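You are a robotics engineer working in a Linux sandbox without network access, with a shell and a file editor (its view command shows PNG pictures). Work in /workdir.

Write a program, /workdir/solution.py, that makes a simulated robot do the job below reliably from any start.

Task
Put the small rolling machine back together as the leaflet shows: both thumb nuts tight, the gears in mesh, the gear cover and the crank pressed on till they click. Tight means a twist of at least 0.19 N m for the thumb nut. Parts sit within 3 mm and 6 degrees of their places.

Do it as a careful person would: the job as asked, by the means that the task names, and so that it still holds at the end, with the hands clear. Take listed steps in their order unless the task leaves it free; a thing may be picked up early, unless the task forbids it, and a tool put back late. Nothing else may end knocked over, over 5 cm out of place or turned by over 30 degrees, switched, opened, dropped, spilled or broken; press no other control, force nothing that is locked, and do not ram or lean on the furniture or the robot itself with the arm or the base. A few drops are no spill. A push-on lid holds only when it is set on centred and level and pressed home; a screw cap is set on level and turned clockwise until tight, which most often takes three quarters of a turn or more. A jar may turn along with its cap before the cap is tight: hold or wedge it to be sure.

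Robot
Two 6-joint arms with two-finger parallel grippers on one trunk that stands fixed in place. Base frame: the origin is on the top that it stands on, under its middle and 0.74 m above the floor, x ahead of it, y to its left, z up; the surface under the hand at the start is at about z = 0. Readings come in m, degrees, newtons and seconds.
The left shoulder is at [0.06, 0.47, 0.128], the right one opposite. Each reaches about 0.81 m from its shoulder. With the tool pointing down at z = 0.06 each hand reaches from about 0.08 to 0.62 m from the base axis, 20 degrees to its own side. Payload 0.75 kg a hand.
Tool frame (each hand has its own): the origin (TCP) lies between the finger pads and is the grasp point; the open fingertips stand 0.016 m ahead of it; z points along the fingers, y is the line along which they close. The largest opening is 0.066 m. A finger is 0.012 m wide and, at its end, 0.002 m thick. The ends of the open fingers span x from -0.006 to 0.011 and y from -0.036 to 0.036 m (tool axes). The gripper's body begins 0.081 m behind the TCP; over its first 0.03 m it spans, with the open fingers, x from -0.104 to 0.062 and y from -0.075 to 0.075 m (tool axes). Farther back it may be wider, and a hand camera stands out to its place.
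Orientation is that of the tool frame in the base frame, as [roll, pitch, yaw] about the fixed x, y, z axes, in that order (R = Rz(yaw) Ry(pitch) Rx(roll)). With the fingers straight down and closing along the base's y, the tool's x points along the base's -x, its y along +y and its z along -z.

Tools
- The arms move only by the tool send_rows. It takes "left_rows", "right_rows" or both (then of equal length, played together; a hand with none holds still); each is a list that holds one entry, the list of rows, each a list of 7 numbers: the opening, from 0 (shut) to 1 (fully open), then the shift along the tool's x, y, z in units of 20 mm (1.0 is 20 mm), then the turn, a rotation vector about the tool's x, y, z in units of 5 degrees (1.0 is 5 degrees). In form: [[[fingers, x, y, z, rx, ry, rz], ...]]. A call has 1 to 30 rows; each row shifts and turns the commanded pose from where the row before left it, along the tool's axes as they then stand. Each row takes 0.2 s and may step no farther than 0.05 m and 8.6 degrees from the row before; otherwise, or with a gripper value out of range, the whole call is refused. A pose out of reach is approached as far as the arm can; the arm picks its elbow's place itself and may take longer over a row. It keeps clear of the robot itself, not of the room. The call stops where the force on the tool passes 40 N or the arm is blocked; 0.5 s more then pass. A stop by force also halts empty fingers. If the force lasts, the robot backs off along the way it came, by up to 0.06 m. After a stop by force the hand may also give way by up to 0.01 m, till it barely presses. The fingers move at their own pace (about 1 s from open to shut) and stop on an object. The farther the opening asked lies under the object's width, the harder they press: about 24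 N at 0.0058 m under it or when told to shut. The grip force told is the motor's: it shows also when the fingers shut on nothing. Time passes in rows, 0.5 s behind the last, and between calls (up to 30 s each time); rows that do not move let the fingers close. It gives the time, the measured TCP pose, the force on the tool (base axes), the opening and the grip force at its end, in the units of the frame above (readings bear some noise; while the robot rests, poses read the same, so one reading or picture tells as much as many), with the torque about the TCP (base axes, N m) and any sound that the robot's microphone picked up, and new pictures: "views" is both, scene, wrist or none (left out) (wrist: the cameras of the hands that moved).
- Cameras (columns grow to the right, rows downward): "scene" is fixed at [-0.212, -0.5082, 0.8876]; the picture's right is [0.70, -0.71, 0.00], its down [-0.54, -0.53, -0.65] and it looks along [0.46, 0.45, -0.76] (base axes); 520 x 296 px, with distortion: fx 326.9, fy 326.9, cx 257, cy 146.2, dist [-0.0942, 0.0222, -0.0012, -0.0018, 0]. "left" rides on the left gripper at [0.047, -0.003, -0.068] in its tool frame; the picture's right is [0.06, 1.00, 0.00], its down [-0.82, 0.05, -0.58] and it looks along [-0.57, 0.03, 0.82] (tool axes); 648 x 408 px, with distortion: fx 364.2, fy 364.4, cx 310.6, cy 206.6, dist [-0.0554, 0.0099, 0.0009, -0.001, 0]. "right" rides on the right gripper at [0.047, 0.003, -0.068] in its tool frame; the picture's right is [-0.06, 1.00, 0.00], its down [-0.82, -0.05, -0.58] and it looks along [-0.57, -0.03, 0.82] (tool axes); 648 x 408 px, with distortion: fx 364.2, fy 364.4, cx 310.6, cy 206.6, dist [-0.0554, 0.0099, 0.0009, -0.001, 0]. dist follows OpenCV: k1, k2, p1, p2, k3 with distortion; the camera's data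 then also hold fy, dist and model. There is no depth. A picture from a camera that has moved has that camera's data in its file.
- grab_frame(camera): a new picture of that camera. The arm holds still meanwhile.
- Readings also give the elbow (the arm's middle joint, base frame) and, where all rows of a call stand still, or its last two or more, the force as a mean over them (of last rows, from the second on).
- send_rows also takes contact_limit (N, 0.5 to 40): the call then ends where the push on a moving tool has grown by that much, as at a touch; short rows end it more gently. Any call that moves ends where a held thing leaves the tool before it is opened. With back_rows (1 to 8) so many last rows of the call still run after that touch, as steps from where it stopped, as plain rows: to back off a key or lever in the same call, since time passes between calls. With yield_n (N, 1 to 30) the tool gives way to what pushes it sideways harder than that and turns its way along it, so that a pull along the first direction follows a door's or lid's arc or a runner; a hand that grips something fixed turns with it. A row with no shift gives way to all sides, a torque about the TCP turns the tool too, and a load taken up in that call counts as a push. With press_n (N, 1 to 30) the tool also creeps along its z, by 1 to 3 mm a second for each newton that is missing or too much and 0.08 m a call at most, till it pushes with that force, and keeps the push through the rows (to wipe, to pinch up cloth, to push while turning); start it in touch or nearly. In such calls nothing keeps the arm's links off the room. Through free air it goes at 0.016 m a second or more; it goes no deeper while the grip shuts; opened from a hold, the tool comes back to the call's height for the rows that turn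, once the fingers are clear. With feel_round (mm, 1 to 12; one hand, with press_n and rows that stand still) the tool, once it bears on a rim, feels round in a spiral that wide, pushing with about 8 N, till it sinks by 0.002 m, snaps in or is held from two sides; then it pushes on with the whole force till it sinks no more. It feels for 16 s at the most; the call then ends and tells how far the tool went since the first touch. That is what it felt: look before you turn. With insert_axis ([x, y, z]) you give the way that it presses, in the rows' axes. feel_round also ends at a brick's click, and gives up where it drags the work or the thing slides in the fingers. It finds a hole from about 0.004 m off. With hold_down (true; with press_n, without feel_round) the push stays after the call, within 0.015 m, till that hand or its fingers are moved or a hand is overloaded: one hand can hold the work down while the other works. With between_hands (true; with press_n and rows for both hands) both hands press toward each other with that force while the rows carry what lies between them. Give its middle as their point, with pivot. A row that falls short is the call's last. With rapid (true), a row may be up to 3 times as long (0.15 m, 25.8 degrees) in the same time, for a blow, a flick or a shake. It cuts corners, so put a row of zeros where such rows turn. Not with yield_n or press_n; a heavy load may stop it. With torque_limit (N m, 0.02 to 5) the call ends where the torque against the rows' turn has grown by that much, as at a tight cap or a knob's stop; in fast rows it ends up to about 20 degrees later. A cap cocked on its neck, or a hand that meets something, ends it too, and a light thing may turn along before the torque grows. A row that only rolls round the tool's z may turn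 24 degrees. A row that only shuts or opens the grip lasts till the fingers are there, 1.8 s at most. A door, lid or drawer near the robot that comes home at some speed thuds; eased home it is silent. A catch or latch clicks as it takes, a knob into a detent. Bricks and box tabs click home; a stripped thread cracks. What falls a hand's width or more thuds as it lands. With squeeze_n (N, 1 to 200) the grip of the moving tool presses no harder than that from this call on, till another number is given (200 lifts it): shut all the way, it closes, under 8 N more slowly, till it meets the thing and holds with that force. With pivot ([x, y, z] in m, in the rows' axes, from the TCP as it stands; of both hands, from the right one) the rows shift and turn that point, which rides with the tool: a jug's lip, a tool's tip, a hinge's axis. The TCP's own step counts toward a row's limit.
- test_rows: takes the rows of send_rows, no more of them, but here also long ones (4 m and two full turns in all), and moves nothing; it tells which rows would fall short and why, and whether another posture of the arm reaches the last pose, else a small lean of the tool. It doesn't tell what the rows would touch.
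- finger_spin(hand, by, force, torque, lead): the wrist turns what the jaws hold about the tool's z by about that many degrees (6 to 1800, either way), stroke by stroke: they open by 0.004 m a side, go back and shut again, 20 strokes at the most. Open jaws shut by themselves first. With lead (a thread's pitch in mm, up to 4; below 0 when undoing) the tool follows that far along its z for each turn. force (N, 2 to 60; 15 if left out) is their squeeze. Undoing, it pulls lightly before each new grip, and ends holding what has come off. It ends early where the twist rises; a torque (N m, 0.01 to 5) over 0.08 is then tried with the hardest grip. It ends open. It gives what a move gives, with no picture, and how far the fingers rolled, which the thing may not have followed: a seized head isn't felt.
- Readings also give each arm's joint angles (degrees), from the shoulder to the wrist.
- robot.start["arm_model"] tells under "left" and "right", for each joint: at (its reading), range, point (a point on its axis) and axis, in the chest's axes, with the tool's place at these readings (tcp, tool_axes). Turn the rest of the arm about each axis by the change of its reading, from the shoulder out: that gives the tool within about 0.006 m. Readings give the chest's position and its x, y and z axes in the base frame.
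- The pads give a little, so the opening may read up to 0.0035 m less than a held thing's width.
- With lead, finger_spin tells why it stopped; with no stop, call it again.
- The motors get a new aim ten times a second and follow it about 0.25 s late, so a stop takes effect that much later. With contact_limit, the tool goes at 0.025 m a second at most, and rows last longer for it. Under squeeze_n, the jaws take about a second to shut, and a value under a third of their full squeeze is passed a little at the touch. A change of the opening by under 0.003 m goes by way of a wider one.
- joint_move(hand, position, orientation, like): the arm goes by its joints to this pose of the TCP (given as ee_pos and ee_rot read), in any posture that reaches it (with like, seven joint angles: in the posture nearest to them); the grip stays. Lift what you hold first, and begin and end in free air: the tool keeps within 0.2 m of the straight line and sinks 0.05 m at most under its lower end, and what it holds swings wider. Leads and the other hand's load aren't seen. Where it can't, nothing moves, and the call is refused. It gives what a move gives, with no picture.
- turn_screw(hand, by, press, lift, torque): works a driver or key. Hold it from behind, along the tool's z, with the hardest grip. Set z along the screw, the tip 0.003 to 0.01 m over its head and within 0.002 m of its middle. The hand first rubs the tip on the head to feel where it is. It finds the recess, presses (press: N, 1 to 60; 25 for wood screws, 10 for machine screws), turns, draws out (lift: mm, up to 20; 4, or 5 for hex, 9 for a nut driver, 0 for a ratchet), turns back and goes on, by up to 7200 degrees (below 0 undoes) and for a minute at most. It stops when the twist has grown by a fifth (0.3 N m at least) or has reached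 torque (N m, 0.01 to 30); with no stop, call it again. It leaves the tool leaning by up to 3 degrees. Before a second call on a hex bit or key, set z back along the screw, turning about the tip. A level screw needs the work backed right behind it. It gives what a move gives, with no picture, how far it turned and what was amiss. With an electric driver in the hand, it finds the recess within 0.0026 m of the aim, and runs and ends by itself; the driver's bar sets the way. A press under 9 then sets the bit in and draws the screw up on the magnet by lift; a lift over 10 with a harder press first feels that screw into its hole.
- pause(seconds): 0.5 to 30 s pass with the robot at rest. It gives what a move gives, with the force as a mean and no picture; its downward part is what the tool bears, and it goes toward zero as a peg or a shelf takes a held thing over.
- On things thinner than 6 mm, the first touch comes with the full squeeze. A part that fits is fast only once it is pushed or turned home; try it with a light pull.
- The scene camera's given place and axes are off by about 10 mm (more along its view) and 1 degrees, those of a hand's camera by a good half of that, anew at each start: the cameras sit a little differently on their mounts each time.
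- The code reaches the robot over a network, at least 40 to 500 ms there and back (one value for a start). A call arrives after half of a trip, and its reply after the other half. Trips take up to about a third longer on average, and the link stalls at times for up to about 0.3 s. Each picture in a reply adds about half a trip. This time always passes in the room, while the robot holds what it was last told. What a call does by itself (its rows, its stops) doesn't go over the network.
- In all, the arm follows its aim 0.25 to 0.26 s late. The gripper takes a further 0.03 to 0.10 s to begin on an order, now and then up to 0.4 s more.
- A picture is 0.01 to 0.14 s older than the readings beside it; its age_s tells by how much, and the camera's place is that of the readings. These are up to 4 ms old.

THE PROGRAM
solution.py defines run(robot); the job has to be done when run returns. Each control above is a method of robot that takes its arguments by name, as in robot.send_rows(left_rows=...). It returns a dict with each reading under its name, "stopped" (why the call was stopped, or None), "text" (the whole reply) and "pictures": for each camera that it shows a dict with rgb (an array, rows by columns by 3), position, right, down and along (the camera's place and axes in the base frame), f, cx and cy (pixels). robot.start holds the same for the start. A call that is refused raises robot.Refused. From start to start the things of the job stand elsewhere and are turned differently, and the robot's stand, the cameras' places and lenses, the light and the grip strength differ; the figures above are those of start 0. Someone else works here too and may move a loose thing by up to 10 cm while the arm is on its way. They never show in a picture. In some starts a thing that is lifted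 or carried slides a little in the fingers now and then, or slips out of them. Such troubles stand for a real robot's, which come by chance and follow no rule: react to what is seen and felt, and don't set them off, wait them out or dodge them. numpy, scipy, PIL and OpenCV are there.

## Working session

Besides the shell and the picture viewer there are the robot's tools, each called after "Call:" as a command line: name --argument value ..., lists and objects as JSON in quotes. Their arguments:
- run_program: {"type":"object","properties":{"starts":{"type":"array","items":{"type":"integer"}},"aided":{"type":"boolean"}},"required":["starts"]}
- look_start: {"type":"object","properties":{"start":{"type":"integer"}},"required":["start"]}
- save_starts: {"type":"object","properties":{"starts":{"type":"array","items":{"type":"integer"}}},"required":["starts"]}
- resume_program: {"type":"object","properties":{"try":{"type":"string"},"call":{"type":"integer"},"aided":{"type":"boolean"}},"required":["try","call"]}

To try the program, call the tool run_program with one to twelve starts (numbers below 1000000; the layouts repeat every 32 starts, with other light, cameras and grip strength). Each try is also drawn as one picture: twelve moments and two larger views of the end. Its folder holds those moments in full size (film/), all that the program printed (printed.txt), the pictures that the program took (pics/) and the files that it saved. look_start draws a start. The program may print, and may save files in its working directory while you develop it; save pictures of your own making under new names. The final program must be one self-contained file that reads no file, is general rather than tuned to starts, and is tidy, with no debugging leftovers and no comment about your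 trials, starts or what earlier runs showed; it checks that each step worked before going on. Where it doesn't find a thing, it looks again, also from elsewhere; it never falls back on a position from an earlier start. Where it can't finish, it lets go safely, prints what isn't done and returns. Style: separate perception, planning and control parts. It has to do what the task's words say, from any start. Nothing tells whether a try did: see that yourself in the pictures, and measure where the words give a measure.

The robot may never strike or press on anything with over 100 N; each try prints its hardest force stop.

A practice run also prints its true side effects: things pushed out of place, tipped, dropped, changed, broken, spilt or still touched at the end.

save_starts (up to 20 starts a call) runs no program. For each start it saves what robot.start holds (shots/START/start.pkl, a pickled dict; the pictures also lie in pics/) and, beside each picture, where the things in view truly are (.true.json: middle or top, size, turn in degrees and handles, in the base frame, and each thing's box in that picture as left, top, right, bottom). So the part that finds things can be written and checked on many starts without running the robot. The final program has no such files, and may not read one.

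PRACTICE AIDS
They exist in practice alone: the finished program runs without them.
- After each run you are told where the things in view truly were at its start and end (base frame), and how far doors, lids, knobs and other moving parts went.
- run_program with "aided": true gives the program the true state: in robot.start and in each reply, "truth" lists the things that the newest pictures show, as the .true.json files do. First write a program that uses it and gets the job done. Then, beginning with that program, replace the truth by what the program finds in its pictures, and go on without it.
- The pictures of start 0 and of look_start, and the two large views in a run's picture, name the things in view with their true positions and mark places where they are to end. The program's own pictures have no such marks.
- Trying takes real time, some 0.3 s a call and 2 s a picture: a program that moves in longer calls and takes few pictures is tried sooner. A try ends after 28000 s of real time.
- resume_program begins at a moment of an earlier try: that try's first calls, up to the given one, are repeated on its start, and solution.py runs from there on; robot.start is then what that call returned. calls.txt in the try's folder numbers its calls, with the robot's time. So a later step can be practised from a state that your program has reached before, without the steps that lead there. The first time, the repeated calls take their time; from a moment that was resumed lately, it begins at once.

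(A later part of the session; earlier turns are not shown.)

```bash
cd /workdir && cat src/g_plan.py src/h_grasp.py
```

```text
# ---------------------------------------------------------------------------
# Planning: free room, routes and views
# ---------------------------------------------------------------------------

DOWN = np.diag([-1.0, 1.0, -1.0])


def tool_frame(p, yaw, tilt=0.0):
    """A tool with level closing line; a tilt above 0 makes its camera look down more steeply."""
    return pose(rot(yaw * Z) @ DOWN @ rot(tilt * Y), p)


class Space:
    """The room that is free for an arm with a given hand and load."""

    FAR = 0.025

    def __init__(self, chain, points, wall, floor, hand, load):
        self.chain, self.hand, self.load = chain, hand, load
        self.points, self.wall, self.floor = points, wall, floor
        self.tree = cKDTree(points)

    def with_hand(self, hand):
        """The same room for a bare hand of another shape."""
        space = copy.copy(self)
        space.hand, space.load = hand, None
        return space

    def mast_gap(self, q):
        """The robot keeps its hand off its mast by the joints' readings, not by where the hand truly is."""
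        T = self.chain.forward(q)
        if norm(T[:2, 3]) > 0.26:
            return np.inf
        return min(self.hand.distance(apply(inv(T), MAST.skin)).min(), MAST.distance(apply(T, self.hand.corners)).min())

    def hand_gap(self, T):
        """The least distance of the hand and its load from the things."""
        gap = self.FAR
        for shape, place in [(self.hand, T)] + ([(self.load.shape, T @ self.load.pose)] if self.load else []):
            low, high = shape.bounds + [[-self.FAR], [self.FAR]]
            offsets = self.points - apply(place, (low + high) / 2)
            local = offsets[np.einsum("nk,nk->n", offsets, offsets) < norm(high - low) ** 2 / 4] @ place[:3, :3]
            local = local[np.all(np.abs(local) < (high - low) / 2, 1)] + (low + high) / 2
            if len(local):
                gap = min(gap, shape.distance(local).min())
        return gap

    def line_gap(self, a, b):
        """The least distance of a line from the things."""
        return self.tree.query(np.linspace(a, b, int(norm(b - a) / 0.015) + 2), distance_upper_bound=0.08)[0].min()

    def gap(self, q, table=True):
        """The least distance of arm, hand and load from things, wall and table."""
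        T, axes, joints = self.chain.links(q + self.chain.slack(q))
        corners = apply(T, self.hand.corners)
        body = corners[self.hand.corners[:, 2] < -0.015]
        if self.load:
            corners = np.vstack([corners, apply(T @ self.load.pose, self.load.shape.corners)])
        shoulder, _, elbow, wrist = joints[:4]
        crook = shoulder + rot(-0.195 * axes[1]) @ (elbow - shoulder)
        gaps = [self.hand_gap(T), (corners if table else body)[:, 2].min() - self.floor,
                self.mast_gap(q) - 5 * MM, self.wall - corners[:, 1].max(),
                self.wall - max(crook[1] + 0.005 + 0.045 * abs(axes[1, 1]), wrist[1] + 0.03)]
        for a, b, radius in ((shoulder, crook, 0.035), (crook, elbow, 0.035), (elbow, wrist, 0.035)):
            gaps.append(self.line_gap(a, b) - radius)
        return min(gaps)

    def sweep_is_free(self, a, b, margin, ends):
        """Whether a move by the joints keeps the margin; near the route's ends less will do."""
        n = int(travel(a, b) / 0.02) + 2
        for i in np.argsort(np.arange(1, n + 1) * 0.618 % 1):
            q = a + (b - a) * (i + 1) / n
            wanted = min([margin] + [gap - MM + 6 * margin * travel(q, end) for end, gap in ends])
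            if self.gap(q) < wanted:
                return False
        return True

    def ways_out(self, q):
        """(cost, waypoints) of moves that lift the hand out from among the things."""
        T = self.chain.true_pose(q)
        inward = unit((self.chain.shoulder - T[:3, 3]) * [1, 1, 0])
        first = self.chain.joints_for(shift(z=0.03) @ T)
        ways = [(0.0, [q])]
        for rise, back in itertools.product((0.03, 0.08, 0.14, 0.22), (0.0, 0.06, -0.06)):
            top = self.chain.joints_for(pose(p=rise * Z + back * inward) @ T)
            if top is not None and np.abs(top - q).max() < 80 * DEG:
                ways.append((rise + abs(back), [q, top] if first is None or rise < 0.05 else [q, first, top]))
        return ways

    def route(self, start, goal, margin):
        """Joint waypoints from start to goal: straight if that is free, else over or round the things."""
        ends = [(start, self.gap(start)), (goal, self.gap(goal))]
        known = {}

        def free(*path):
            for a, b in zip(path, path[1:]):
                key = (a.tobytes(), b.tobytes())
                if key not in known:
                    known[key] = self.sweep_is_free(a, b, margin, ends)
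                if not known[key]:
                    return False
            return True

        outs, homes = self.ways_out(start), self.ways_out(goal)
        for (_, out), (_, home) in sorted(itertools.product(outs, homes), key=lambda p: p[0][0] + p[1][0])[:60]:
            if free(*out) and free(*home) and free(out[-1], home[-1]):
                return (out + home[::-1])[1:]
        trees = [[way for _, way in ways if free(*way)] for ways in (outs, homes)]
        rng = np.random.default_rng(0)
        for n in range(900):
            grown, other = trees[n % 2], trees[1 - n % 2]
            q = grown[rng.integers(len(grown))][-1] + rng.normal(size=6) * rng.choice([3, 8, 20]) * DEG
            q = np.clip(q + rng.uniform(0, 0.4) * (other[0][0] - q), Chain.LOW, Chain.HIGH)
            way, back = (min(tree, key=lambda way: travel(way[-1], q)) for tree in (grown, other))
            if free(way[-1], q):
                grown.append(way + [q])
                if free(q, back[-1]):
                    path = (way + [q] + back[::-1])[::-1 if n % 2 else 1]
                    for i in range(len(path) - 2, 0, -1):
                        if free(path[i - 1], path[i + 1]):
                            del path[i]
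                    return path[1:]
        return None


def travel(a, b):
    """About how far the hand's outermost points go between two sets of joints."""
    return np.abs(b - a) @ [0.45, 0.45, 0.4, 0.22, 0.22, 0.12]


def arm_points(chain, q):
    """An arm that stands still, as an obstacle for the other one."""
    T, _, (shoulder, _, elbow, wrist, *_) = chain.links(q + chain.slack(q))
    things = [Thing(ARM_HAND, T)]
    for a, b in ((shoulder, elbow), (elbow, wrist)):
        along = unit(b - a)
        across = unit(np.cross(along, [0.1, 0.2, 1.3]))
        things.append(Thing(ARM_LINK, pose(np.c_[across, np.cross(along, across), along], a)))
    return np.vstack([thing.skin for thing in things])


def strain(q):
    """A cost that grows as joints near their limits and the wrist twists."""
    room = np.minimum(q - Chain.LOW, Chain.HIGH - q)
    return np.sum(np.maximum(0, 1 - room / (12 * DEG)) ** 2) + 0.15 * q[3] ** 2 + 0.05 * q[5] ** 2


def view_joints(chain, mount, target, distance, bearing, slant, roll):
    """Joints that show a target a little above the picture's middle, clear of the fingers.

    The camera stands at a slant off the vertical, on a bearing counted from that of the shoulder.
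    """
    bearing += yaw_to(chain.shoulder - target)
    towards = -np.array([np.sin(slant) * np.cos(bearing), np.sin(slant) * np.sin(bearing), np.cos(slant)])
    eye = target - distance * towards
    right = unit(np.cross(rot((yaw_to(eye - chain.shoulder) + roll) * Z)[:, 0], towards))
    R = np.c_[right, np.cross(towards, right), towards] @ rot(-14 * DEG * X)
    return chain.joints_for(pose(R, eye) @ inv(mount))


def plan_view(space, screens, mount, target, distance, bearing, slant):
    """Joints for a view of a target past the screens, as near to the wished one as may be; None if there are none."""
    changes = itertools.product((0, 0.03, 0.06, 0.1, 0.16), (0, 0.4, -0.4, 1.2, -1.2, np.pi), (0, -0.25, 0.25, 0.5),
                                (0, 0.6, -0.6, 1.2, -1.2, 2, -2, 3))
    best, least = None, np.inf
    for cost, (farther, aside, lower, roll) in sorted((np.abs(c) @ [8, 0.7, 2, 0.2], c) for c in changes):
        if cost > least:
            break
        q = view_joints(space.chain, mount, target, distance + farther, bearing + aside, slant + lower, roll)
        if q is None or cost + strain(q) > least or space.gap(q) < 18 * MM:
            continue
        eye = (space.chain.true_pose(q) @ mount)[:3, 3]
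        if not any(thing.hides(target + 0.01 * np.array([X, Y, -X, -Y]), eye).any() for thing in screens):
            best, least = q, cost + strain(q)
    return best


class Coverage:
    """Chooses views that show what has not been looked at, the likeliest places first."""

    def __init__(self, cells, weights, arms):
        self.cells, self.weights = cells, weights / weights.sum()
        self.views = []
        targets = sheet_of(np.arange(-0.04, 0.62, 0.11), np.arange(-0.44, 0.6, 0.11)).reshape(-1, 3)
        angles = (0, 0, 0), (0, 0.55, 0), (np.pi, 0.4, 0), (1.6, 0.45, 0), (-1.6, 0.45, 0), (0, 0.1, 1.5), (0, 0.1, -1.5)
        for arm, target, view in itertools.product(arms, targets, angles):
            q = view_joints(arm.chain, arm.mount, target, 0.35 + 0.06 * view[1], *view)
            if q is not None and strain(q) < 1:
                self.views.append((arm, q, self.shown(arm.preview(q))))

    def shown(self, picture):
        return picture.shows(self.cells) & (norm(self.cells - picture.pose[:3, 3]) < 0.45)

    def add(self, picture, things):
        shown = self.shown(picture)
        for thing in things:
            shown[shown] &= ~thing.hides(self.cells[shown], picture.pose[:3, 3])
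        self.weights[shown] *= 0.2

    def next_view(self, active):
        """(gain, arm, joints) of the best view that is left, which is then spent."""
        gains = [self.weights[shown].sum() * (1 if arm is active else 0.5) / (1 + travel(arm.q, q))
                 for arm, q, shown in self.views]
        arm, q, shown = self.views.pop(np.argmax(gains))
        return self.weights[shown].sum(), arm, q


# ---------------------------------------------------------------------------
# Planning: grips that suit both where a part waits and where it goes
# ---------------------------------------------------------------------------

PAD = np.array([1.0, 0.0, 9.0]) * MM
TIP_ENDS, TIP_ROOM = (np.array([[back, 0, 16], [9.5, 0, 16]]) * MM for back in (-2, -5))
TILTS = np.array([0] + [sign * tilt for tilt in (9, 18, 24, 30, 36, 42, 48, 54, *range(60, 180, 6)) for sign in (1, -1)]) * DEG
STEEPEST, SPARE, RELEASE = 61 * DEG, 12 * MM, 9 * MM


@dataclass
class Grip:
    pinch: Pinch
    tool: np.ndarray         # in the part's frame
    symmetry: np.ndarray     # the turn of the waiting part's frame that this is meant for


def tool_on(pinch, turn, tilt, pad):
    return pose(rot(turn * DEG), pinch.middle * MM * Z) @ tool_frame((0, 0, 0), 0, tilt) @ shift(-pad * MM, 0, -PAD[2])


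def raised(tool, up, least, ends=TIP_ENDS):
    """A tool moved up as far as it takes for its fingertips to be at a height."""
    return pose(p=up * max(0, least - (apply(tool, ends) @ up).min())) @ tool


def over_ground(tool, thing):
    """A grip on a thing, moved up so that the fingertips clear what the thing rests on."""
    ground = thing.heights[0] * (thing.heights[0] > 16 * MM and thing.shape is not PLATE)
    return raised(tool, thing.pose[2, :3], ground + MM - thing.pose[2, 3])


def hand_on(pinch):
    """The room that a hand takes as it holds a part and lets go of it."""
    return hand_shape(pinch.width, RELEASE / MM)


def clearing(thing, tool):
    """How far a tool rises from a thing until it is clear of it."""
    return thing.heights[1] - apply(tool, TIP_ROOM)[:, 2].min() + 14 * MM


def way_up(tool):
    """The steepest way along which the fingers slide off what they hold."""
    return unit(Z - tool[2, 1] * tool[:3, 1])


def attitude_cost(tool):
    """A cost for a tool that does not point straight down, or does not close level."""
    tilt, slope = np.pi - lean_of(tool), abs(np.arcsin(tool[2, 1]))
    return tilt + 3 * slope if tilt < STEEPEST and slope < 35 * DEG else np.inf


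def column_cost(space, T, rise, wanted):
    """The cost of moving the tool up and down over a pose."""
    joints = [space.chain.joints_for(pose(p=h * way_up(T)) @ T) for h in (0, rise / 2, rise)]
    if any(q is None for q in joints) or np.abs(joints[0] - joints[-1]).max() > 70 * DEG:
        return np.inf
    least = np.inf
    for q in joints:
        least = min(least, space.gap(q, table=False))
        if least < 0.5 * MM:
            return np.inf
    return max(map(strain, joints)) + 3 * max(0, 1 - least / wanted) ** 2


def softness(chain, T):
    """A cost for fine work far out, where the arm gives way."""
    return (norm((T[:3, 3] - chain.shoulder)[:2]) / 0.52) ** 6


def place_options(space, shape, tool, goal):
    """(cost, pose) of a gripped part at its goal, in all its like-looking turns, the best first."""
    options = []
    for fall in goal.falls:
        for T in (shift(z=fall) @ goal.pose @ spin for spin in shape.spins):
            if attitude_cost(T @ tool) < np.inf and abs((T @ tool)[2, 1]) < 0.2:
                rise = max(goal.rise - fall, clearing(Thing(shape, T), T @ tool))
                options.append((column_cost(space, T @ tool, rise, 6 * MM) + fall / 0.02, T))
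        if any(cost < 3 for cost, _ in options):
            break
    return sorted((option for option in options if option[0] < np.inf), key=lambda option: option[0])


def passes(shape, pinch, tool, up):
    """Whether the hand gets down to a grip without meeting other portions of the part."""
    skin = apply(inv(tool), np.vstack([shape.skin - h * up for h in (0, 0.01, 0.025)]))
    return hand_shape(pinch.width + 4).distance(skin).min() > -0.5 * MM


class GripPlanner:
    """Finds the grips with which one arm can carry one part from berth to berth."""

    def __init__(self, space, shape):
        self.shape, self.chain, self.known = shape, space.chain, {}
        self.spaces = {pinch: space.with_hand(hand_on(pinch)) for pinch in PINCHES[shape]}
        self.tools = [(pinch, tilt, tool_on(pinch, turn, tilt, pad)) for pinch in PINCHES[shape]
                      for turn in pinch.turns for tilt in TILTS for pad in pinch.pads]

    def drafts(self, source, goal):
        """(cost of the attitudes, pinch, tool, symmetries at the source) of the grips worth a closer look."""
        shape = self.shape
        for pinch, tilt, tool in self.tools:
            end = min((goal.pose @ spin for spin in shape.spins[::len(shape.spins) // 2 or 1]),
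                      key=lambda T: attitude_cost(T @ tool))
            if attitude_cost(end @ tool) == np.inf or abs((end @ tool)[2, 1]) > 0.2:
                continue
            starts = [(attitude_cost(source.pose @ turn @ tool), turn) for turn in shape.symmetries]
            least = min(cost for cost, _ in starts)
            if least < np.inf:
                tool = raised(tool, Z, pinch.tips * MM, TIP_ROOM) if lean_of(end) < 10 * DEG else tool
                blind = 8 * min(-tilt, 0.6) ** 2 * (tilt < 0 and (is_tall(shape) or shape is PLATE))
                yield (least + attitude_cost(end @ tool) + blind + 0.5 * PINCHES[shape].index(pinch), pinch,
                       over_ground(tool, Thing(shape, end)), [(cost - least, turn) for cost, turn in starts if cost < least + 0.7])

    def cost_at(self, goal, pinch, tool):
        key = goal, pinch, tool.round(4).tobytes()
            self.known[key] = min([cost for cost, _ in place_options(self.spaces[pinch], self.shape, tool, goal)] + [np.inf])

    def plan(self, source, goal, most=np.inf):
        """(cost, grip) of the best grip; the cost is endless if there is none for less than the most."""
        best, least = None, most
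        reach = softness(self.chain, goal.pose) + 0.45 * softness(self.chain, source.pose)
        for fixed, pinch, draft, starts in sorted(self.drafts(source, goal), key=lambda draft: draft[0]):
            if reach + fixed > least:
                break
            options = []
            for extra, turn in starts:
                part = Thing(self.shape, source.pose @ turn)
                tool = over_ground(draft, part)
                rise = max(source.rise, clearing(part, part.pose @ tool))
                options.append((extra + column_cost(self.spaces[pinch], part.pose @ tool, rise, 10 * MM), tool, turn))
            cost, tool, turn = min(options, key=lambda option: option[0])
            if reach + fixed + cost < least and passes(self.shape, pinch, tool, (source.pose @ turn)[2, :3]):
                cost += reach + fixed + self.cost_at(goal, pinch, tool)
                if cost < least:
                    best, least = Grip(pinch, tool, turn), cost
        return (least, best) if best else (np.inf, None)


def table_berths(room, shape, rest, farness):
    """Berths on free table in which a part rests like this, at up to six places, the least far first."""
    spots = sheet_of(np.arange(0.11, 0.45, 0.02), np.arange(-0.26, 0.45, 0.02)).reshape(-1, 3)
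    yaws = np.arange(0, 2 * np.pi if lean_of(rest) > DEG else shape.period or DEG, 30 * DEG)
    turned_rests = [upright((0, 0, 0), yaw) @ rest for yaw in yaws]
    gaps = np.array([room(spots[:, None] + apply(T, shape.skin[::2])).min(1) for T in turned_rests]).T
    costs = np.array([farness(pose(p=spot)) for spot in spots]) + 2 * np.maximum(0, 1 - gaps.max(1) / 0.04) ** 2
    for _ in range(6):
        k = costs.argmin()
        yield [Berth(pose(p=spots[k]) @ T) for T, gap in zip(turned_rests, gaps[k]) if gap > 10 * MM]
        costs[norm(spots - spots[k]) < 0.05] = np.inf


def plan_relay(planners, handicaps, source, goal, room):
    """(cost, index of the planner, berth) for laying a part where, and as, it can be gripped better.

    A berth from which no grip leads to the goal will do if the part lies nearer to upright in it.
    """
    shape, best = planners[0].shape, (np.inf, 0, None)
    angle, fallen, _ = nearest_rest(Thing(shape, source.pose))
    takers = sorted(planners, key=lambda planner: softness(planner.chain, goal.pose))

    def farness(T):
        return softness(takers[0].chain, T) + min(softness(planner.chain, T) + softness(planner.chain, source.pose)
                                                  for planner in planners)

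    for index, rest in enumerate(resting(shape)[:max(fallen + 1, 2)]):
        wobble = {LONG_ROLLER: 6, SHORT_ROLLER: 6, WIPER: 5, TUBE: 1}.get(shape, 0) if index == 0 else 0.5
        if not any(planners[0].drafts(source, Berth(rest))):
            continue
        for tried, berths in enumerate(table_berths(room, shape, rest, farness)):
            if best[0] < wobble + 2.5 + 0.6 * tried + np.pi * (fallen > 0):
                break
            for berth in berths:
                onward = min(best[0] - wobble, 20 + 5 * index + farness(berth.pose) if index < fallen or angle > 5 * DEG else np.inf)
                for taker in takers:
                    onward = min(onward, taker.plan(berth, goal, onward)[0])
                for k, giver in enumerate(planners):
                    spent = wobble + onward + handicaps[k]
                    if spent < best[0]:
                        best = min(best, (spent + giver.plan(source, berth, best[0] - spent)[0], k, berth), key=lambda o: o[0])
    return best


def plan_inspection(space, preview, machine, spread, point, hover):
    """Lookouts from which the camera sees the machine past the load, each with its height over the hover."""
    home, options, given = space.chain.joints_for(hover), [], []
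    if home is None:
        raise Trouble("the machine is out of reach")
    offsets = [np.zeros(3)] + [r * np.array([np.cos(a), np.sin(a), 0])
                               for r in (0.03, 0.05, 0.08, 0.12, 0.17) for a in (np.arange(8) * np.pi / 4)]
    for rise, offset in itertools.product((0, 0.025, 0.055), offsets):
        T = pose(p=machine.pose[:3, :3] @ offset + rise * Z) @ hover
        q = space.chain.joints_for(T)
        if q is not None and np.abs(q - home).max() < 50 * DEG:
            doubt, count = doubt_left(preview(q), machine, spread, point, [Thing(space.load.shape, T @ space.load.pose)])
            cost = doubt / (0.25 * MM) + 3 * max(0, 1 - count / 90) + (norm(offset) + rise) / 0.08 + strain(q)
            options.append((cost + 2 * (space.load.shape is WIPER and abs(offset[1]) < 0.02), T, rise))
    for cost, T, rise in sorted(options, key=lambda option: option[0]):
        if any(norm(T[:3, 3] - other) < 0.05 for other in given):
            continue
        joints = [space.chain.joints_for(blend(T, shift(z=rise) @ hover, t)) for t in np.arange(7) / 6]
        if all(q is not None and space.gap(q) > wanted * MM for q, wanted in zip(joints, (6, 2, 1, 0, 0, -0.5, -0.5))):
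            say("inspection", (T - hover)[:3, 3] / MM @ machine.pose[:3, :3], "cost %.2f" % cost)  #dev
            given.append(T[:3, 3])
            yield T, rise
    yield hover, 0.0


def plan_stroke(space, nut):
    """(cost, grips) for the longest clockwise turn of a nut; the grips are in the nut's frame."""
    best = np.inf, None
    turns = np.arange(0, -360, -15)
    for tilt in TILTS[np.abs(TILTS) < 50 * DEG]:
        fixed = 3 * abs(tilt) + softness(space.chain, nut)
        if best[0] < fixed + 1:
            break
        grips = [raised(tool_on(PINCHES[NUT][0], turn * Z, tilt, 0), Z, 9.5 * MM, TIP_ROOM) for turn in turns]
        joints = [space.chain.joints_for(nut @ grip) for grip in grips]
        free = [q is not None and np.all(np.minimum(q - Chain.LOW, Chain.HIGH - q) > 2 * DEG)
                and space.gap(q) > 2.5 * MM for q in joints]
        for first in np.flatnonzero(free):
            run = [first]
            while len(run) < 23 and free[(run[-1] + 1) % 24] \
                    and np.abs(joints[(run[-1] + 1) % 24] - joints[run[-1]]).max() < 45 * DEG:
                run.append((run[-1] + 1) % 24)
            cost = fixed + 20 / max(len(run) - 1, 0.01)
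            if len(run) > 4 and cost < best[0] and column_cost(space, nut @ grips[first], 0.035, 6 * MM) < np.inf:
                best = cost, [grips[k] for k in run]
    return best


def plan_nudge(space, machine, side):
    """(cost, poses) on which shut fingertips reach in beside a wiper that leans outward and push it upright."""
    best = np.inf, None
    for yaw, tilt, height in itertools.product((90, -90, 75, -75, 105, -105), (35, -35, 45, -45, 60, -60, 75, -75), (80, 62)):
        face = np.sign(yaw * tilt)
        T = tool_frame((0, 0, 0), yaw * DEG, tilt * DEG) @ shift(-(8.7 if tilt > 0 else -1.2) * MM, 0, -16 * MM)
        poses = [machine @ pose(p=np.array([side * (SLOT_X + x), face * y, height]) * MM) @ T
                 for x, y in ((12, 55), (12, 6), (4.3, 6))]
        joints = [space.chain.joints_for(T) for T in poses]
        if all(q is not None and space.gap(q) > gap * MM for q, gap in zip(joints, (10, 1, -4))):
            cost = max(map(strain, joints)) + softness(space.chain, machine) + (abs(tilt) + abs(abs(yaw) - 90) * 3 - height) / 90
            best = min(best, (cost, poses), key=lambda option: option[0])
    return best
```

```bash
cd /workdir && cat src/i_arm.py src/j_crew.py
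```

```text
# ---------------------------------------------------------------------------
# Control: one arm
# ---------------------------------------------------------------------------

FULL_OPENING = 0.066


class Dropped(Trouble):
    """A part has left the fingers."""

    def __init__(self, part):
        super().__init__("the %s slipped out of the fingers" % part.shape.name)
        self.part = part


class Arm:
    """Moves an arm by its joints, allowing for their friction, and takes its pictures."""

    PLAY = np.array([0.35, 0.48, 0.41, 0.16, 0.12, 0.33]) * DEG
    STILL = np.array([0.1, 0.1, 0.13, 0.1, 0.1, 0.15]) * DEG

    def __init__(self, robot, side):
        self.robot, self.side = robot, side
        shoulder = np.add(robot.start["chest position"], robot.start["arm_model"][side]["point"][1])
        self.chain = Chain(side, shoulder)
        self.read(robot.start)
        self.mount = inv(self.chain.forward(self.q)) @ Picture(robot.start["pictures"][side]).pose
        self.aim, self.aim_known, self.drift, self.grip = self.q, False, np.zeros(6), 1.0
        self.load, self.pinch, self.last_picture, self.latched = None, None, None, False

    def read(self, reply):
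        self.reply = reply
        R = Rotation.from_euler("xyz", reply[self.side + "_ee_rot"], degrees=True).as_matrix()
        rough = np.delete(reply[self.side + "_joint angles"], 2) * DEG
        q = self.chain.inverse(pose(R, reply[self.side + "_ee_pos"]))
        self.q = q if q is not None and np.abs(q - rough).max() < DEG else rough
        self.opening = reply[self.side + "_opening"]
        self.force = np.array(reply[self.side + "_contact_force"])
        self.torque = np.array(reply[self.side + "_wrist_torque"])

    @property
    def tool(self):
        return self.chain.true_pose(self.q)

    @property
    def held(self):
        """The load where it is now."""
        return Thing(self.load.shape, self.tool @ self.load.pose)

    def bias(self, q):
        """How far a joint's aim must lie from it to bear the arm's weight."""
        upper, _, hand = self.chain.levers(q)
        prior = [0, -0.68 - 0.5 * upper - 0.4 * hand, -0.47 - 0.7 * upper + 0.6 * hand, 0, 0.2 * upper - hand, 0]
        return np.array(prior) * DEG + self.drift

    def take_aim(self, aim):
        """Give the arm an aim outright, so that the rows go on from a known one; tells whether it took it."""
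        T = self.chain.forward(aim)
        angles = Rotation.from_matrix(T[:3, :3]).as_euler("xyz", degrees=True)
        try:
            self.read(self.robot.joint_move(hand=self.side, position=T[:3, 3].tolist(), orientation=angles.tolist(),
                                            like=list(self.reply[self.side + "_joint angles"])))
        except self.robot.Refused:
            return False
        self.aim, self.aim_known, self.drift = aim, True, np.zeros(6)
        return True

    def draw_in(self):
        """Take a first aim, a little up and with the elbow well bent."""
        here = self.chain.forward(self.q)
        for back in (0.0, 0.03, 0.06, 0.09, 0.12):
            inward = unit((self.chain.shoulder - here[:3, 3]) * [1, 1, 0])
            aim = self.chain.inverse(pose(p=0.025 * Z + back * inward) @ here)
            if aim is not None and aim[2] > 45 * DEG and self.take_aim(aim):
                return

    def rows_along(self, aims, pace):
        rows, last = [], self.aim
        for q in aims:
            n = 1
            while True:
                poses = [self.chain.forward(last + (q - last) * i / n) for i in range(n + 1)]
                steps = np.array([untwist(inv(A) @ B) for A, B in zip(poses, poses[1:])])
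                excess = max(norm(steps[:, :3]).max() / pace, norm(steps[:, 3:]).max() / (8.3 * DEG))
                if excess <= 1:
                    break
                n = max(n + 1, int(n * excess))
            for i, step in enumerate(steps):
                row = np.r_[self.grip, step[:3] / 0.02, step[3:] / (5 * DEG)]
                rows.append((row.tolist(), last + (q - last) * (i + 1) / n))
            last = q
        return rows

    def send(self, aims, pace=0.04, **options):
        """Send the joints through these aims; tells why the arm stopped, if it did."""
        rows = self.rows_along(aims, pace)
        for first in range(0, len(rows), 30):
            batch = rows[first:first + 30]
            self.read(self.robot.send_rows(**{self.side + "_rows": [[row for row, _ in batch]]}, **options))
            stopped = self.reply["stopped"] or ("out of reach" if "out of reach" in self.reply["text"] else None)
            self.aim, self.aim_known = (self.q, False) if stopped else (batch[-1][1], self.aim_known)
            for sound in re.findall(r"\b(?:snap|click|pop)\b", self.reply["text"]):
                self.latched = sound != "pop"
            if self.load and self.opening < 0.4 * self.pinch.width * MM:
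                part, self.load = self.held, None
                raise Dropped(part)
            if stopped:
                return stopped
        return None

    def follow(self, path, free=True, **options):
        """Go through joint readings, with the aim ahead of each joint by its friction."""
        aims, last, sense = [], self.q, np.zeros(6)
        for q in path:
            moves = np.abs(q - last) > self.STILL
            sense = np.where(moves, np.sign(q - last), sense)
            aims.append(q + self.bias(q) + sense * self.PLAY)
            last = np.where(moves, q, last)
        stopped = self.send(aims + aims[-1:], **options)
        if free and not stopped:
            lead = self.aim - self.q - self.bias(self.q)
            expected = np.where(sense != 0, sense * self.PLAY, np.clip(lead, -self.PLAY, self.PLAY))
            self.drift = np.clip(self.drift + 0.55 * (lead - expected), -2.5 * DEG, 2.5 * DEG)
        return stopped

    def joints_for(self, T):
        q = self.chain.joints_for(T)
        if q is None:
            raise Trouble("a pose is out of reach")
        return q

    def move(self, T, pace=0.012, **options):
        """Move the tool straight to a pose."""
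        A = self.tool
        n = int(max(norm(T[:3, 3] - A[:3, 3]) / (0.8 * pace), norm(untwist(inv(A) @ T)[3:]) / (6 * DEG))) + 1
        return self.follow([self.joints_for(blend(A, T, (i + 1) / n)) for i in range(n)], **options)

    def settle(self, T, across=0.9 * MM, up=1.0 * MM, turn=0.6 * DEG, point=(0, 0, 0), tries=6, free=True):
        """Repeat a move until a point of the tool is near enough; the demand eases with each try."""
        for n in range(tries):
            miss, ease = apply(T, point) - apply(self.tool, point), 1 + 0.12 * n
            if norm(miss[:2]) < across * ease and abs(miss[2]) < up * ease \
                    and norm(untwist(inv(T) @ self.tool)[3:]) < turn * ease:
                break
            self.follow([self.joints_for(T)], free)

    def set_fingers(self, opening, **options):
        self.grip = float(np.clip(opening / FULL_OPENING, 0, 1))
        self.send([self.aim] * 2, **options)

    def let_go(self):
        """Open the fingers a little; gives the load as it was left."""
        part, self.load = self.held, None
        self.set_fingers(self.opening + RELEASE)
        return part

    def see_load(self, picture, others=(), fresh=False):
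        """Find how the load sits in the fingers now."""
        shape, place = self.load.shape, self.load.pose
        axis = place[:3, 2 if abs(place[1, 2]) < 0.7 else 0]
        closing = unit(Y - axis[1] * axis)
        pinch = inv(place) @ pose(np.c_[np.cross(closing, axis), closing, axis], PAD)
        turn = 3 if shape in (GEAR, CRANK) else 0.5
        tight = (1, 0.3, 1, 0.4, 0.7, turn) if fresh else (0.4, 0.1, 0.5, 0.1, 0.2, turn / 3)
        fit = track(picture, shape, self.tool @ place, spread_about(pinch, *tight),
                    spread_about(pinch, 2, 0.3, 3, 0.4, 3, turn), others)
        if fit.support > 0.45:
            self.load.pose = inv(self.tool) @ fit.pose
        return fit.support > 0.45

    def picture(self):
        self.send([self.aim], views="wrist")
        picture = self.last_picture = Picture(self.reply["pictures"][self.side])
        picture.pose, picture.joints = self.tool @ self.mount, self.q
        picture.mask_fingers(self.mount, self.opening)
        return picture

    def preview(self, q):
        """The last picture's frame, moved to where the camera stands at these joints."""
        picture = copy.copy(self.last_picture)
        picture.pose = self.chain.true_pose(q) @ self.mount
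        return picture


# ---------------------------------------------------------------------------
# Control: both arms at the bench, moving about and looking
# ---------------------------------------------------------------------------

class Crew:
    """The two arms, of which one works at a time while the other stands aside."""

    def __init__(self, robot):
        self.left, self.right = self.arms = Arm(robot, "left"), Arm(robot, "right")
        self.bench = Bench([arm.chain.shoulder for arm in self.arms])
        self.active = None

    def other(self, arm):
        return self.right if arm is self.left else self.left

    @staticmethod
    def parked(arm):
        return arm.joints_for(tool_frame([0.32, 0.43 * arm.chain.sign, 0.28], -0.15 * arm.chain.sign))

    def space(self, arm, *skip, hand=None):
        """The room that an arm has once the other one stands aside: as it is, or with this bare hand."""
        other = self.other(arm)
        aside = arm_points(other.chain, self.parked(other) if self.active is other else other.q)
        return Space(arm.chain, np.vstack([self.bench.points(*skip), aside]), self.bench.wall, self.bench.floor,
                     hand or hand_shape(round(arm.opening / MM)), None if hand else arm.load)

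    def go(self, arm, q):
        if self.active is self.other(arm):
            self.park(self.active)
        self.active = arm
        for _ in range(3):
            space = self.space(arm)
            route = space.route(arm.q, q, 14 * MM) or space.route(arm.q, q, 5 * MM)
            if route is None:
                raise Trouble("there is no free way for the %s arm" % arm.side)
            stopped = arm.follow(route)
            if not stopped:
                if not arm.aim_known and not arm.load and space.gap(q) > 15 * MM:
                    before = arm.q  #dev
                    arm.take_aim(q + arm.bias(q) - arm.drift)
                    say("retook aim", (before - q) / DEG, (arm.q - q) / DEG)  #dev
                return
            say("go stopped", stopped)  #dev
            arm.move(shift(z=0.02) @ arm.tool)
        raise Trouble("the %s arm is held up: %s" % (arm.side, stopped))

    def park(self, arm):
        self.go(arm, self.parked(arm))
        self.active = None

    def look(self, arm, target, distance, bearing=0.0, slant=0.3, screens=()):
        """A picture of a target; None if the arm has no view of it."""
        q = plan_view(self.space(arm), screens, arm.mount, target, distance, bearing, slant)
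        if q is None:
            return None
        self.go(arm, q)
        return arm.picture()

    def sweep(self, coverage, take_in, enough, most):
        """Take the views of a coverage in turn until enough has been seen, or so many were taken."""
        while most and coverage.views:
            gain, arm, q = coverage.next_view(self.active)
            if enough(gain):
                return
            if self.space(arm).gap(q) > 18 * MM:
                self.go(arm, q)
                picture = arm.picture()
                take_in(picture)
                coverage.add(picture, self.bench.things())
                say("sweep", arm.side, "%.3f" % gain)  #dev
                most -= 1

    def examine(self, hunch, known):
        """(support, thing) from close looks at what may be a lost thing."""
        arms = sorted(self.arms, key=lambda arm: norm(arm.chain.shoulder - hunch.middle) + 9 * bool(arm.load))
        distance, pictures = 0.16 + 0.9 * hunch.shape.size, []
        screens = [thing for thing in known if thing.distance(hunch.middle) < 0.15]
        for bearing, slant in ((0, 0.15), (1.3, 0.6), (-1.3, 0.6), (np.pi, 0.5), (0, 0.6)):
            if len(pictures) < 3:
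                picture = self.look(arms[0], hunch.middle, distance, bearing, slant, screens) \
                    or self.look(arms[1], hunch.middle, distance, bearing, slant, screens)
                pictures += [picture] if picture else []
        support, T = identify(pictures, hunch, known)
        say("EXAMINED", hunch.shape.name, len(pictures), "%.2f" % support, six(hunch.pose), six(T))  #dev
        return support, settled(Thing(hunch.shape, T))

    def look_for(self, shape, near, known, pictures=(), most=40):
        """Search the table for a thing, first round a likely place; the longer that takes, the less is asked."""
        cells, leads, examined = table_cells(), [], []

        def take_in(picture):
            leads.extend((fit.support, Thing(shape, fit.pose)) for fit in hunches(picture, shape, known))

        for picture in pictures:
            take_in(picture)
        for arm in self.arms:
            if not arm.load:
                arm.set_fingers(FULL_OPENING)
            arm.picture()
        coverage = Coverage(cells, np.exp(-norm((cells - near)[:, :2]) / 0.09), self.arms)
        for n in range(most):
            support, hunch = max(leads, key=lambda lead: lead[0], default=(0, None))
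            if support > max(0.7 - 0.04 * n, 0.4) and len(examined) <= 1 + n // 2:
                examined.append(self.examine(hunch, known))
                leads[:] = [lead for lead in leads if norm(lead[1].middle - hunch.middle) > 0.025]
            else:
                self.sweep(coverage, take_in, lambda _: False, 1)
            support, thing = max(examined, key=lambda result: result[0], default=(0, None))
            if support > max(0.71 - 0.012 * n, 0.52):
                return thing
        raise Trouble("the %s is lost" % shape.name)

    def find_machine(self):
        """The machine is not where it was: search for it from a safe height."""
        bench, machine = self.bench, self.bench.machine
        bench.floor = bench.FOG
        found = self.look_for(machine.shape, machine.middle, bench.things(machine))
        machine.pose, bench.floor = upright(found.pose[:3, 3] * [1, 1, 0], yaw_of(found.pose)), 0.0
        say("FOUND machine", six(machine.pose))  #dev


def table_cells():
    """Points all over the part of the table that the arms can work on."""
    cells = sheet_of(np.arange(-0.08, 0.56, 0.015), np.arange(-0.42, 0.7, 0.015)).reshape(-1, 3)
    return cells[norm(np.abs(cells) - [0.06, 0.47, 0]) > 0.11]


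class Survey:
    """The first look round: calibrates both arms, finds the parts and maps the table."""

    VIEWS = (0.3, 0, 0.2), (0.3, 1.4, 0.5), (0.3, -1.4, 0.5), (0.3, 3.1, 0.4), (0.3, 0, 0.55), (0.27, 0, 0)

    def __init__(self, crew):
        self.crew, self.bench = crew, crew.bench
        self.pictures = {arm: [] for arm in crew.arms}

    def run(self):
        crew = self.crew
        for arm in (crew.right, crew.left):
            arm.draw_in()
        crew.park(crew.right)
        for arm in crew.arms:
            self.find_mount(arm)
        self.calibrate(crew.left, HOUSING, np.array([0.24, 0.12, 0]))
        plate = self.find_landmark(crew.left, PLATE, np.array([0.34, -0.04, 0]), rough=False)
        self.align(plate, self.calibrate(crew.right, PLATE, plate[:3, 3]))
        self.take_stock()

    @staticmethod
    def find_mount(arm):
        shots = []
        for opening in (0.03, 0.008, FULL_OPENING):
            arm.set_fingers(opening)
            arm.picture()
            shots.append((Picture(arm.reply["pictures"][arm.side]), arm.opening))
        arm.mount = fit_mount(shots, arm.mount)

    def find_landmark(self, arm, shape, near, rough):
        """The pose of a large thing, looked for round a likely place."""
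        cells, found = table_cells(), []

        def spread_of(thing):
            return rest_spread(shape, thing.pose, *((4, 10, 3) if rough else (2.5,)))

        def take_in(picture):
            found.extend(sightings(Overhead(picture), shape, laid_out(shape), spread_of, least=0.75))

        self.crew.sweep(Coverage(cells, np.exp(-norm(cells - near) / 0.06), [arm]), take_in, lambda _: found, 12)
        if not found:
            raise Trouble("the %s was not found" % shape.name)
        return upright(found[0].pose[:3, 3] * [1, 1, 0], yaw_of(found[0].pose)) @ laid_out(shape)

    def calibrate(self, arm, shape, near):
        """Learn an arm's errors from views all round one thing; gives that thing's pose."""
        mount = arm.mount
        for attempt in range(3):
            arm.mount, arm.chain.offsets, arm.chain.sag = mount, np.zeros(6), np.zeros(3)
            calibration = Calibration(arm.chain, mount, self.find_landmark(arm, shape, near, rough=True))
            pictures = []
            for distance, bearing, slant in self.VIEWS:
                landmark = Thing(shape, calibration.landmark())
                picture = self.crew.look(arm, landmark.middle * [1, 1, 0.6], distance + 0.03 * (shape is PLATE),
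                                         bearing + 0.6 * attempt, slant)
                if picture and calibration.take_in(picture, shape):
                    arm.mount = calibration.mount()
                    pictures.append(picture)
            if calibration.agreeing >= 5 - (attempt > 0):
                self.pictures[arm] = pictures
                say("calibrated", arm.side, len(pictures), calibration.x[:9] / DEG, np.round(calibration.misses, 0))  #dev
                return calibration.landmark()
        raise Trouble("the %s arm could not be calibrated" % arm.side)

    def align(self, by_left, by_right):
        """Correct both waists so that the arms agree on where one thing lies."""
        left, right = (np.cross(Z, T[:3, 3] - arm.chain.shoulder)[:2] for arm, T in zip(self.crew.arms, (by_left, by_right)))
        turns = np.linalg.solve(np.c_[left, -right], (by_right - by_left)[:2, 3])
        say("align", turns / DEG, "yaw left", wrap(yaw_of(by_left) + turns[0] - yaw_of(by_right) - turns[1], np.pi) / DEG)  #dev
        if np.abs(turns).max() < 4.5 * DEG:
            for arm, turn in zip(self.crew.arms, turns):
                arm.chain.offsets = arm.chain.offsets - arm.chain.sign * turn * np.eye(6)[0]

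    def take_stock(self):
        crew, bench = self.crew, self.bench
        search, pictures = Search(), []
        cells = table_cells()
        cells = np.vstack([cells, cells[(cells[:, 1] > 0.1) & (cells[:, 1] < 0.58) & (cells[:, 0] > 0.05)][::2] + 0.08 * Z])
        coverage = Coverage(cells, np.ones(len(cells)), crew.arms)

        def take_in(picture):
            search.add(picture)
            pictures.append(picture)

        for arm, earlier in self.pictures.items():
            for picture in earlier:
                picture.pose = arm.chain.true_pose(picture.joints) @ arm.mount
                take_in(picture)
                coverage.add(picture, bench.things())
        crew.sweep(coverage, take_in, lambda gain: gain < 0.02 and not search.missing(), 24)
        found = search.found()
        for thing in found:
            thing.pose = upright(thing.pose[:3, 3] * [1, 1, 0], yaw_of(thing.pose)) @ laid_out(thing.shape)
        if HOUSING in search.missing():
            raise Trouble("the housing was not found")
        bench.machine = next(thing for thing in found if thing.shape is HOUSING)
        bench.parts = [thing for thing in found if thing.shape is not HOUSING]
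        bench.fixtures += [Thing(REST, shift(z=-PLATE_REST) @ part.pose) for part in found if part.shape is PLATE]
        for _ in range(4):
            if find_rack(crew, pictures, RACKED):
                break
            crew.sweep(coverage, take_in, lambda _: False, 3)
        else:
            raise Trouble("the rack was not found")
        for picture in pictures:
            bench.table.add(picture, bench.things())
        bench.read_map()
        bench.floor = 0.0


def find_rack(crew, pictures, racked):
    """Find the rack by the parts in it and enter both; tells whether that worked."""
    bench = crew.bench
    for guess in rack_guesses(pictures, racked):
        things = [Thing(shape, guess @ pose(p=np.array(place) * MM)) for shape, place in racked]
        picture = crew.look(crew.left, apply(guess, 0.08 * Z), 0.32, slant=0.35)
        pictures += [picture] if picture else []
        seen = []
        for thing, (_, place) in zip(things, racked):
            others = [other for other in things if other is not thing] + [Thing(RACK, guess)]
            views = sorted(pictures, key=lambda view: -view.shows(thing.skin).mean())[:3]
            fit = max((locate(view, thing.shape, thing.pose, rest_spread(thing.shape, thing.pose, 5, 1), others)
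                       for view in views), key=lambda fit: fit.support * min(fit.count, 80))
            if fit.support > 0.6:
                thing.pose = upright([*fit.pose[:2, 3], thing.pose[2, 3]], yaw_of(guess))
                seen.append((np.array(place[:2]) * MM, fit.pose[:2, 3]))
        say("rack", six(guess), len(seen))  #dev
        if len(seen) >= max(len(racked) - 1, 1):
            bench.rack = Thing(RACK, level_fit(*map(np.array, zip(*seen))) if len(seen) > 2 else guess)
            for thing in things:
                thing.pose = upright(thing.pose[:3, 3], yaw_of(bench.rack.pose))
            bench.parts += things
            return True
    return False
```

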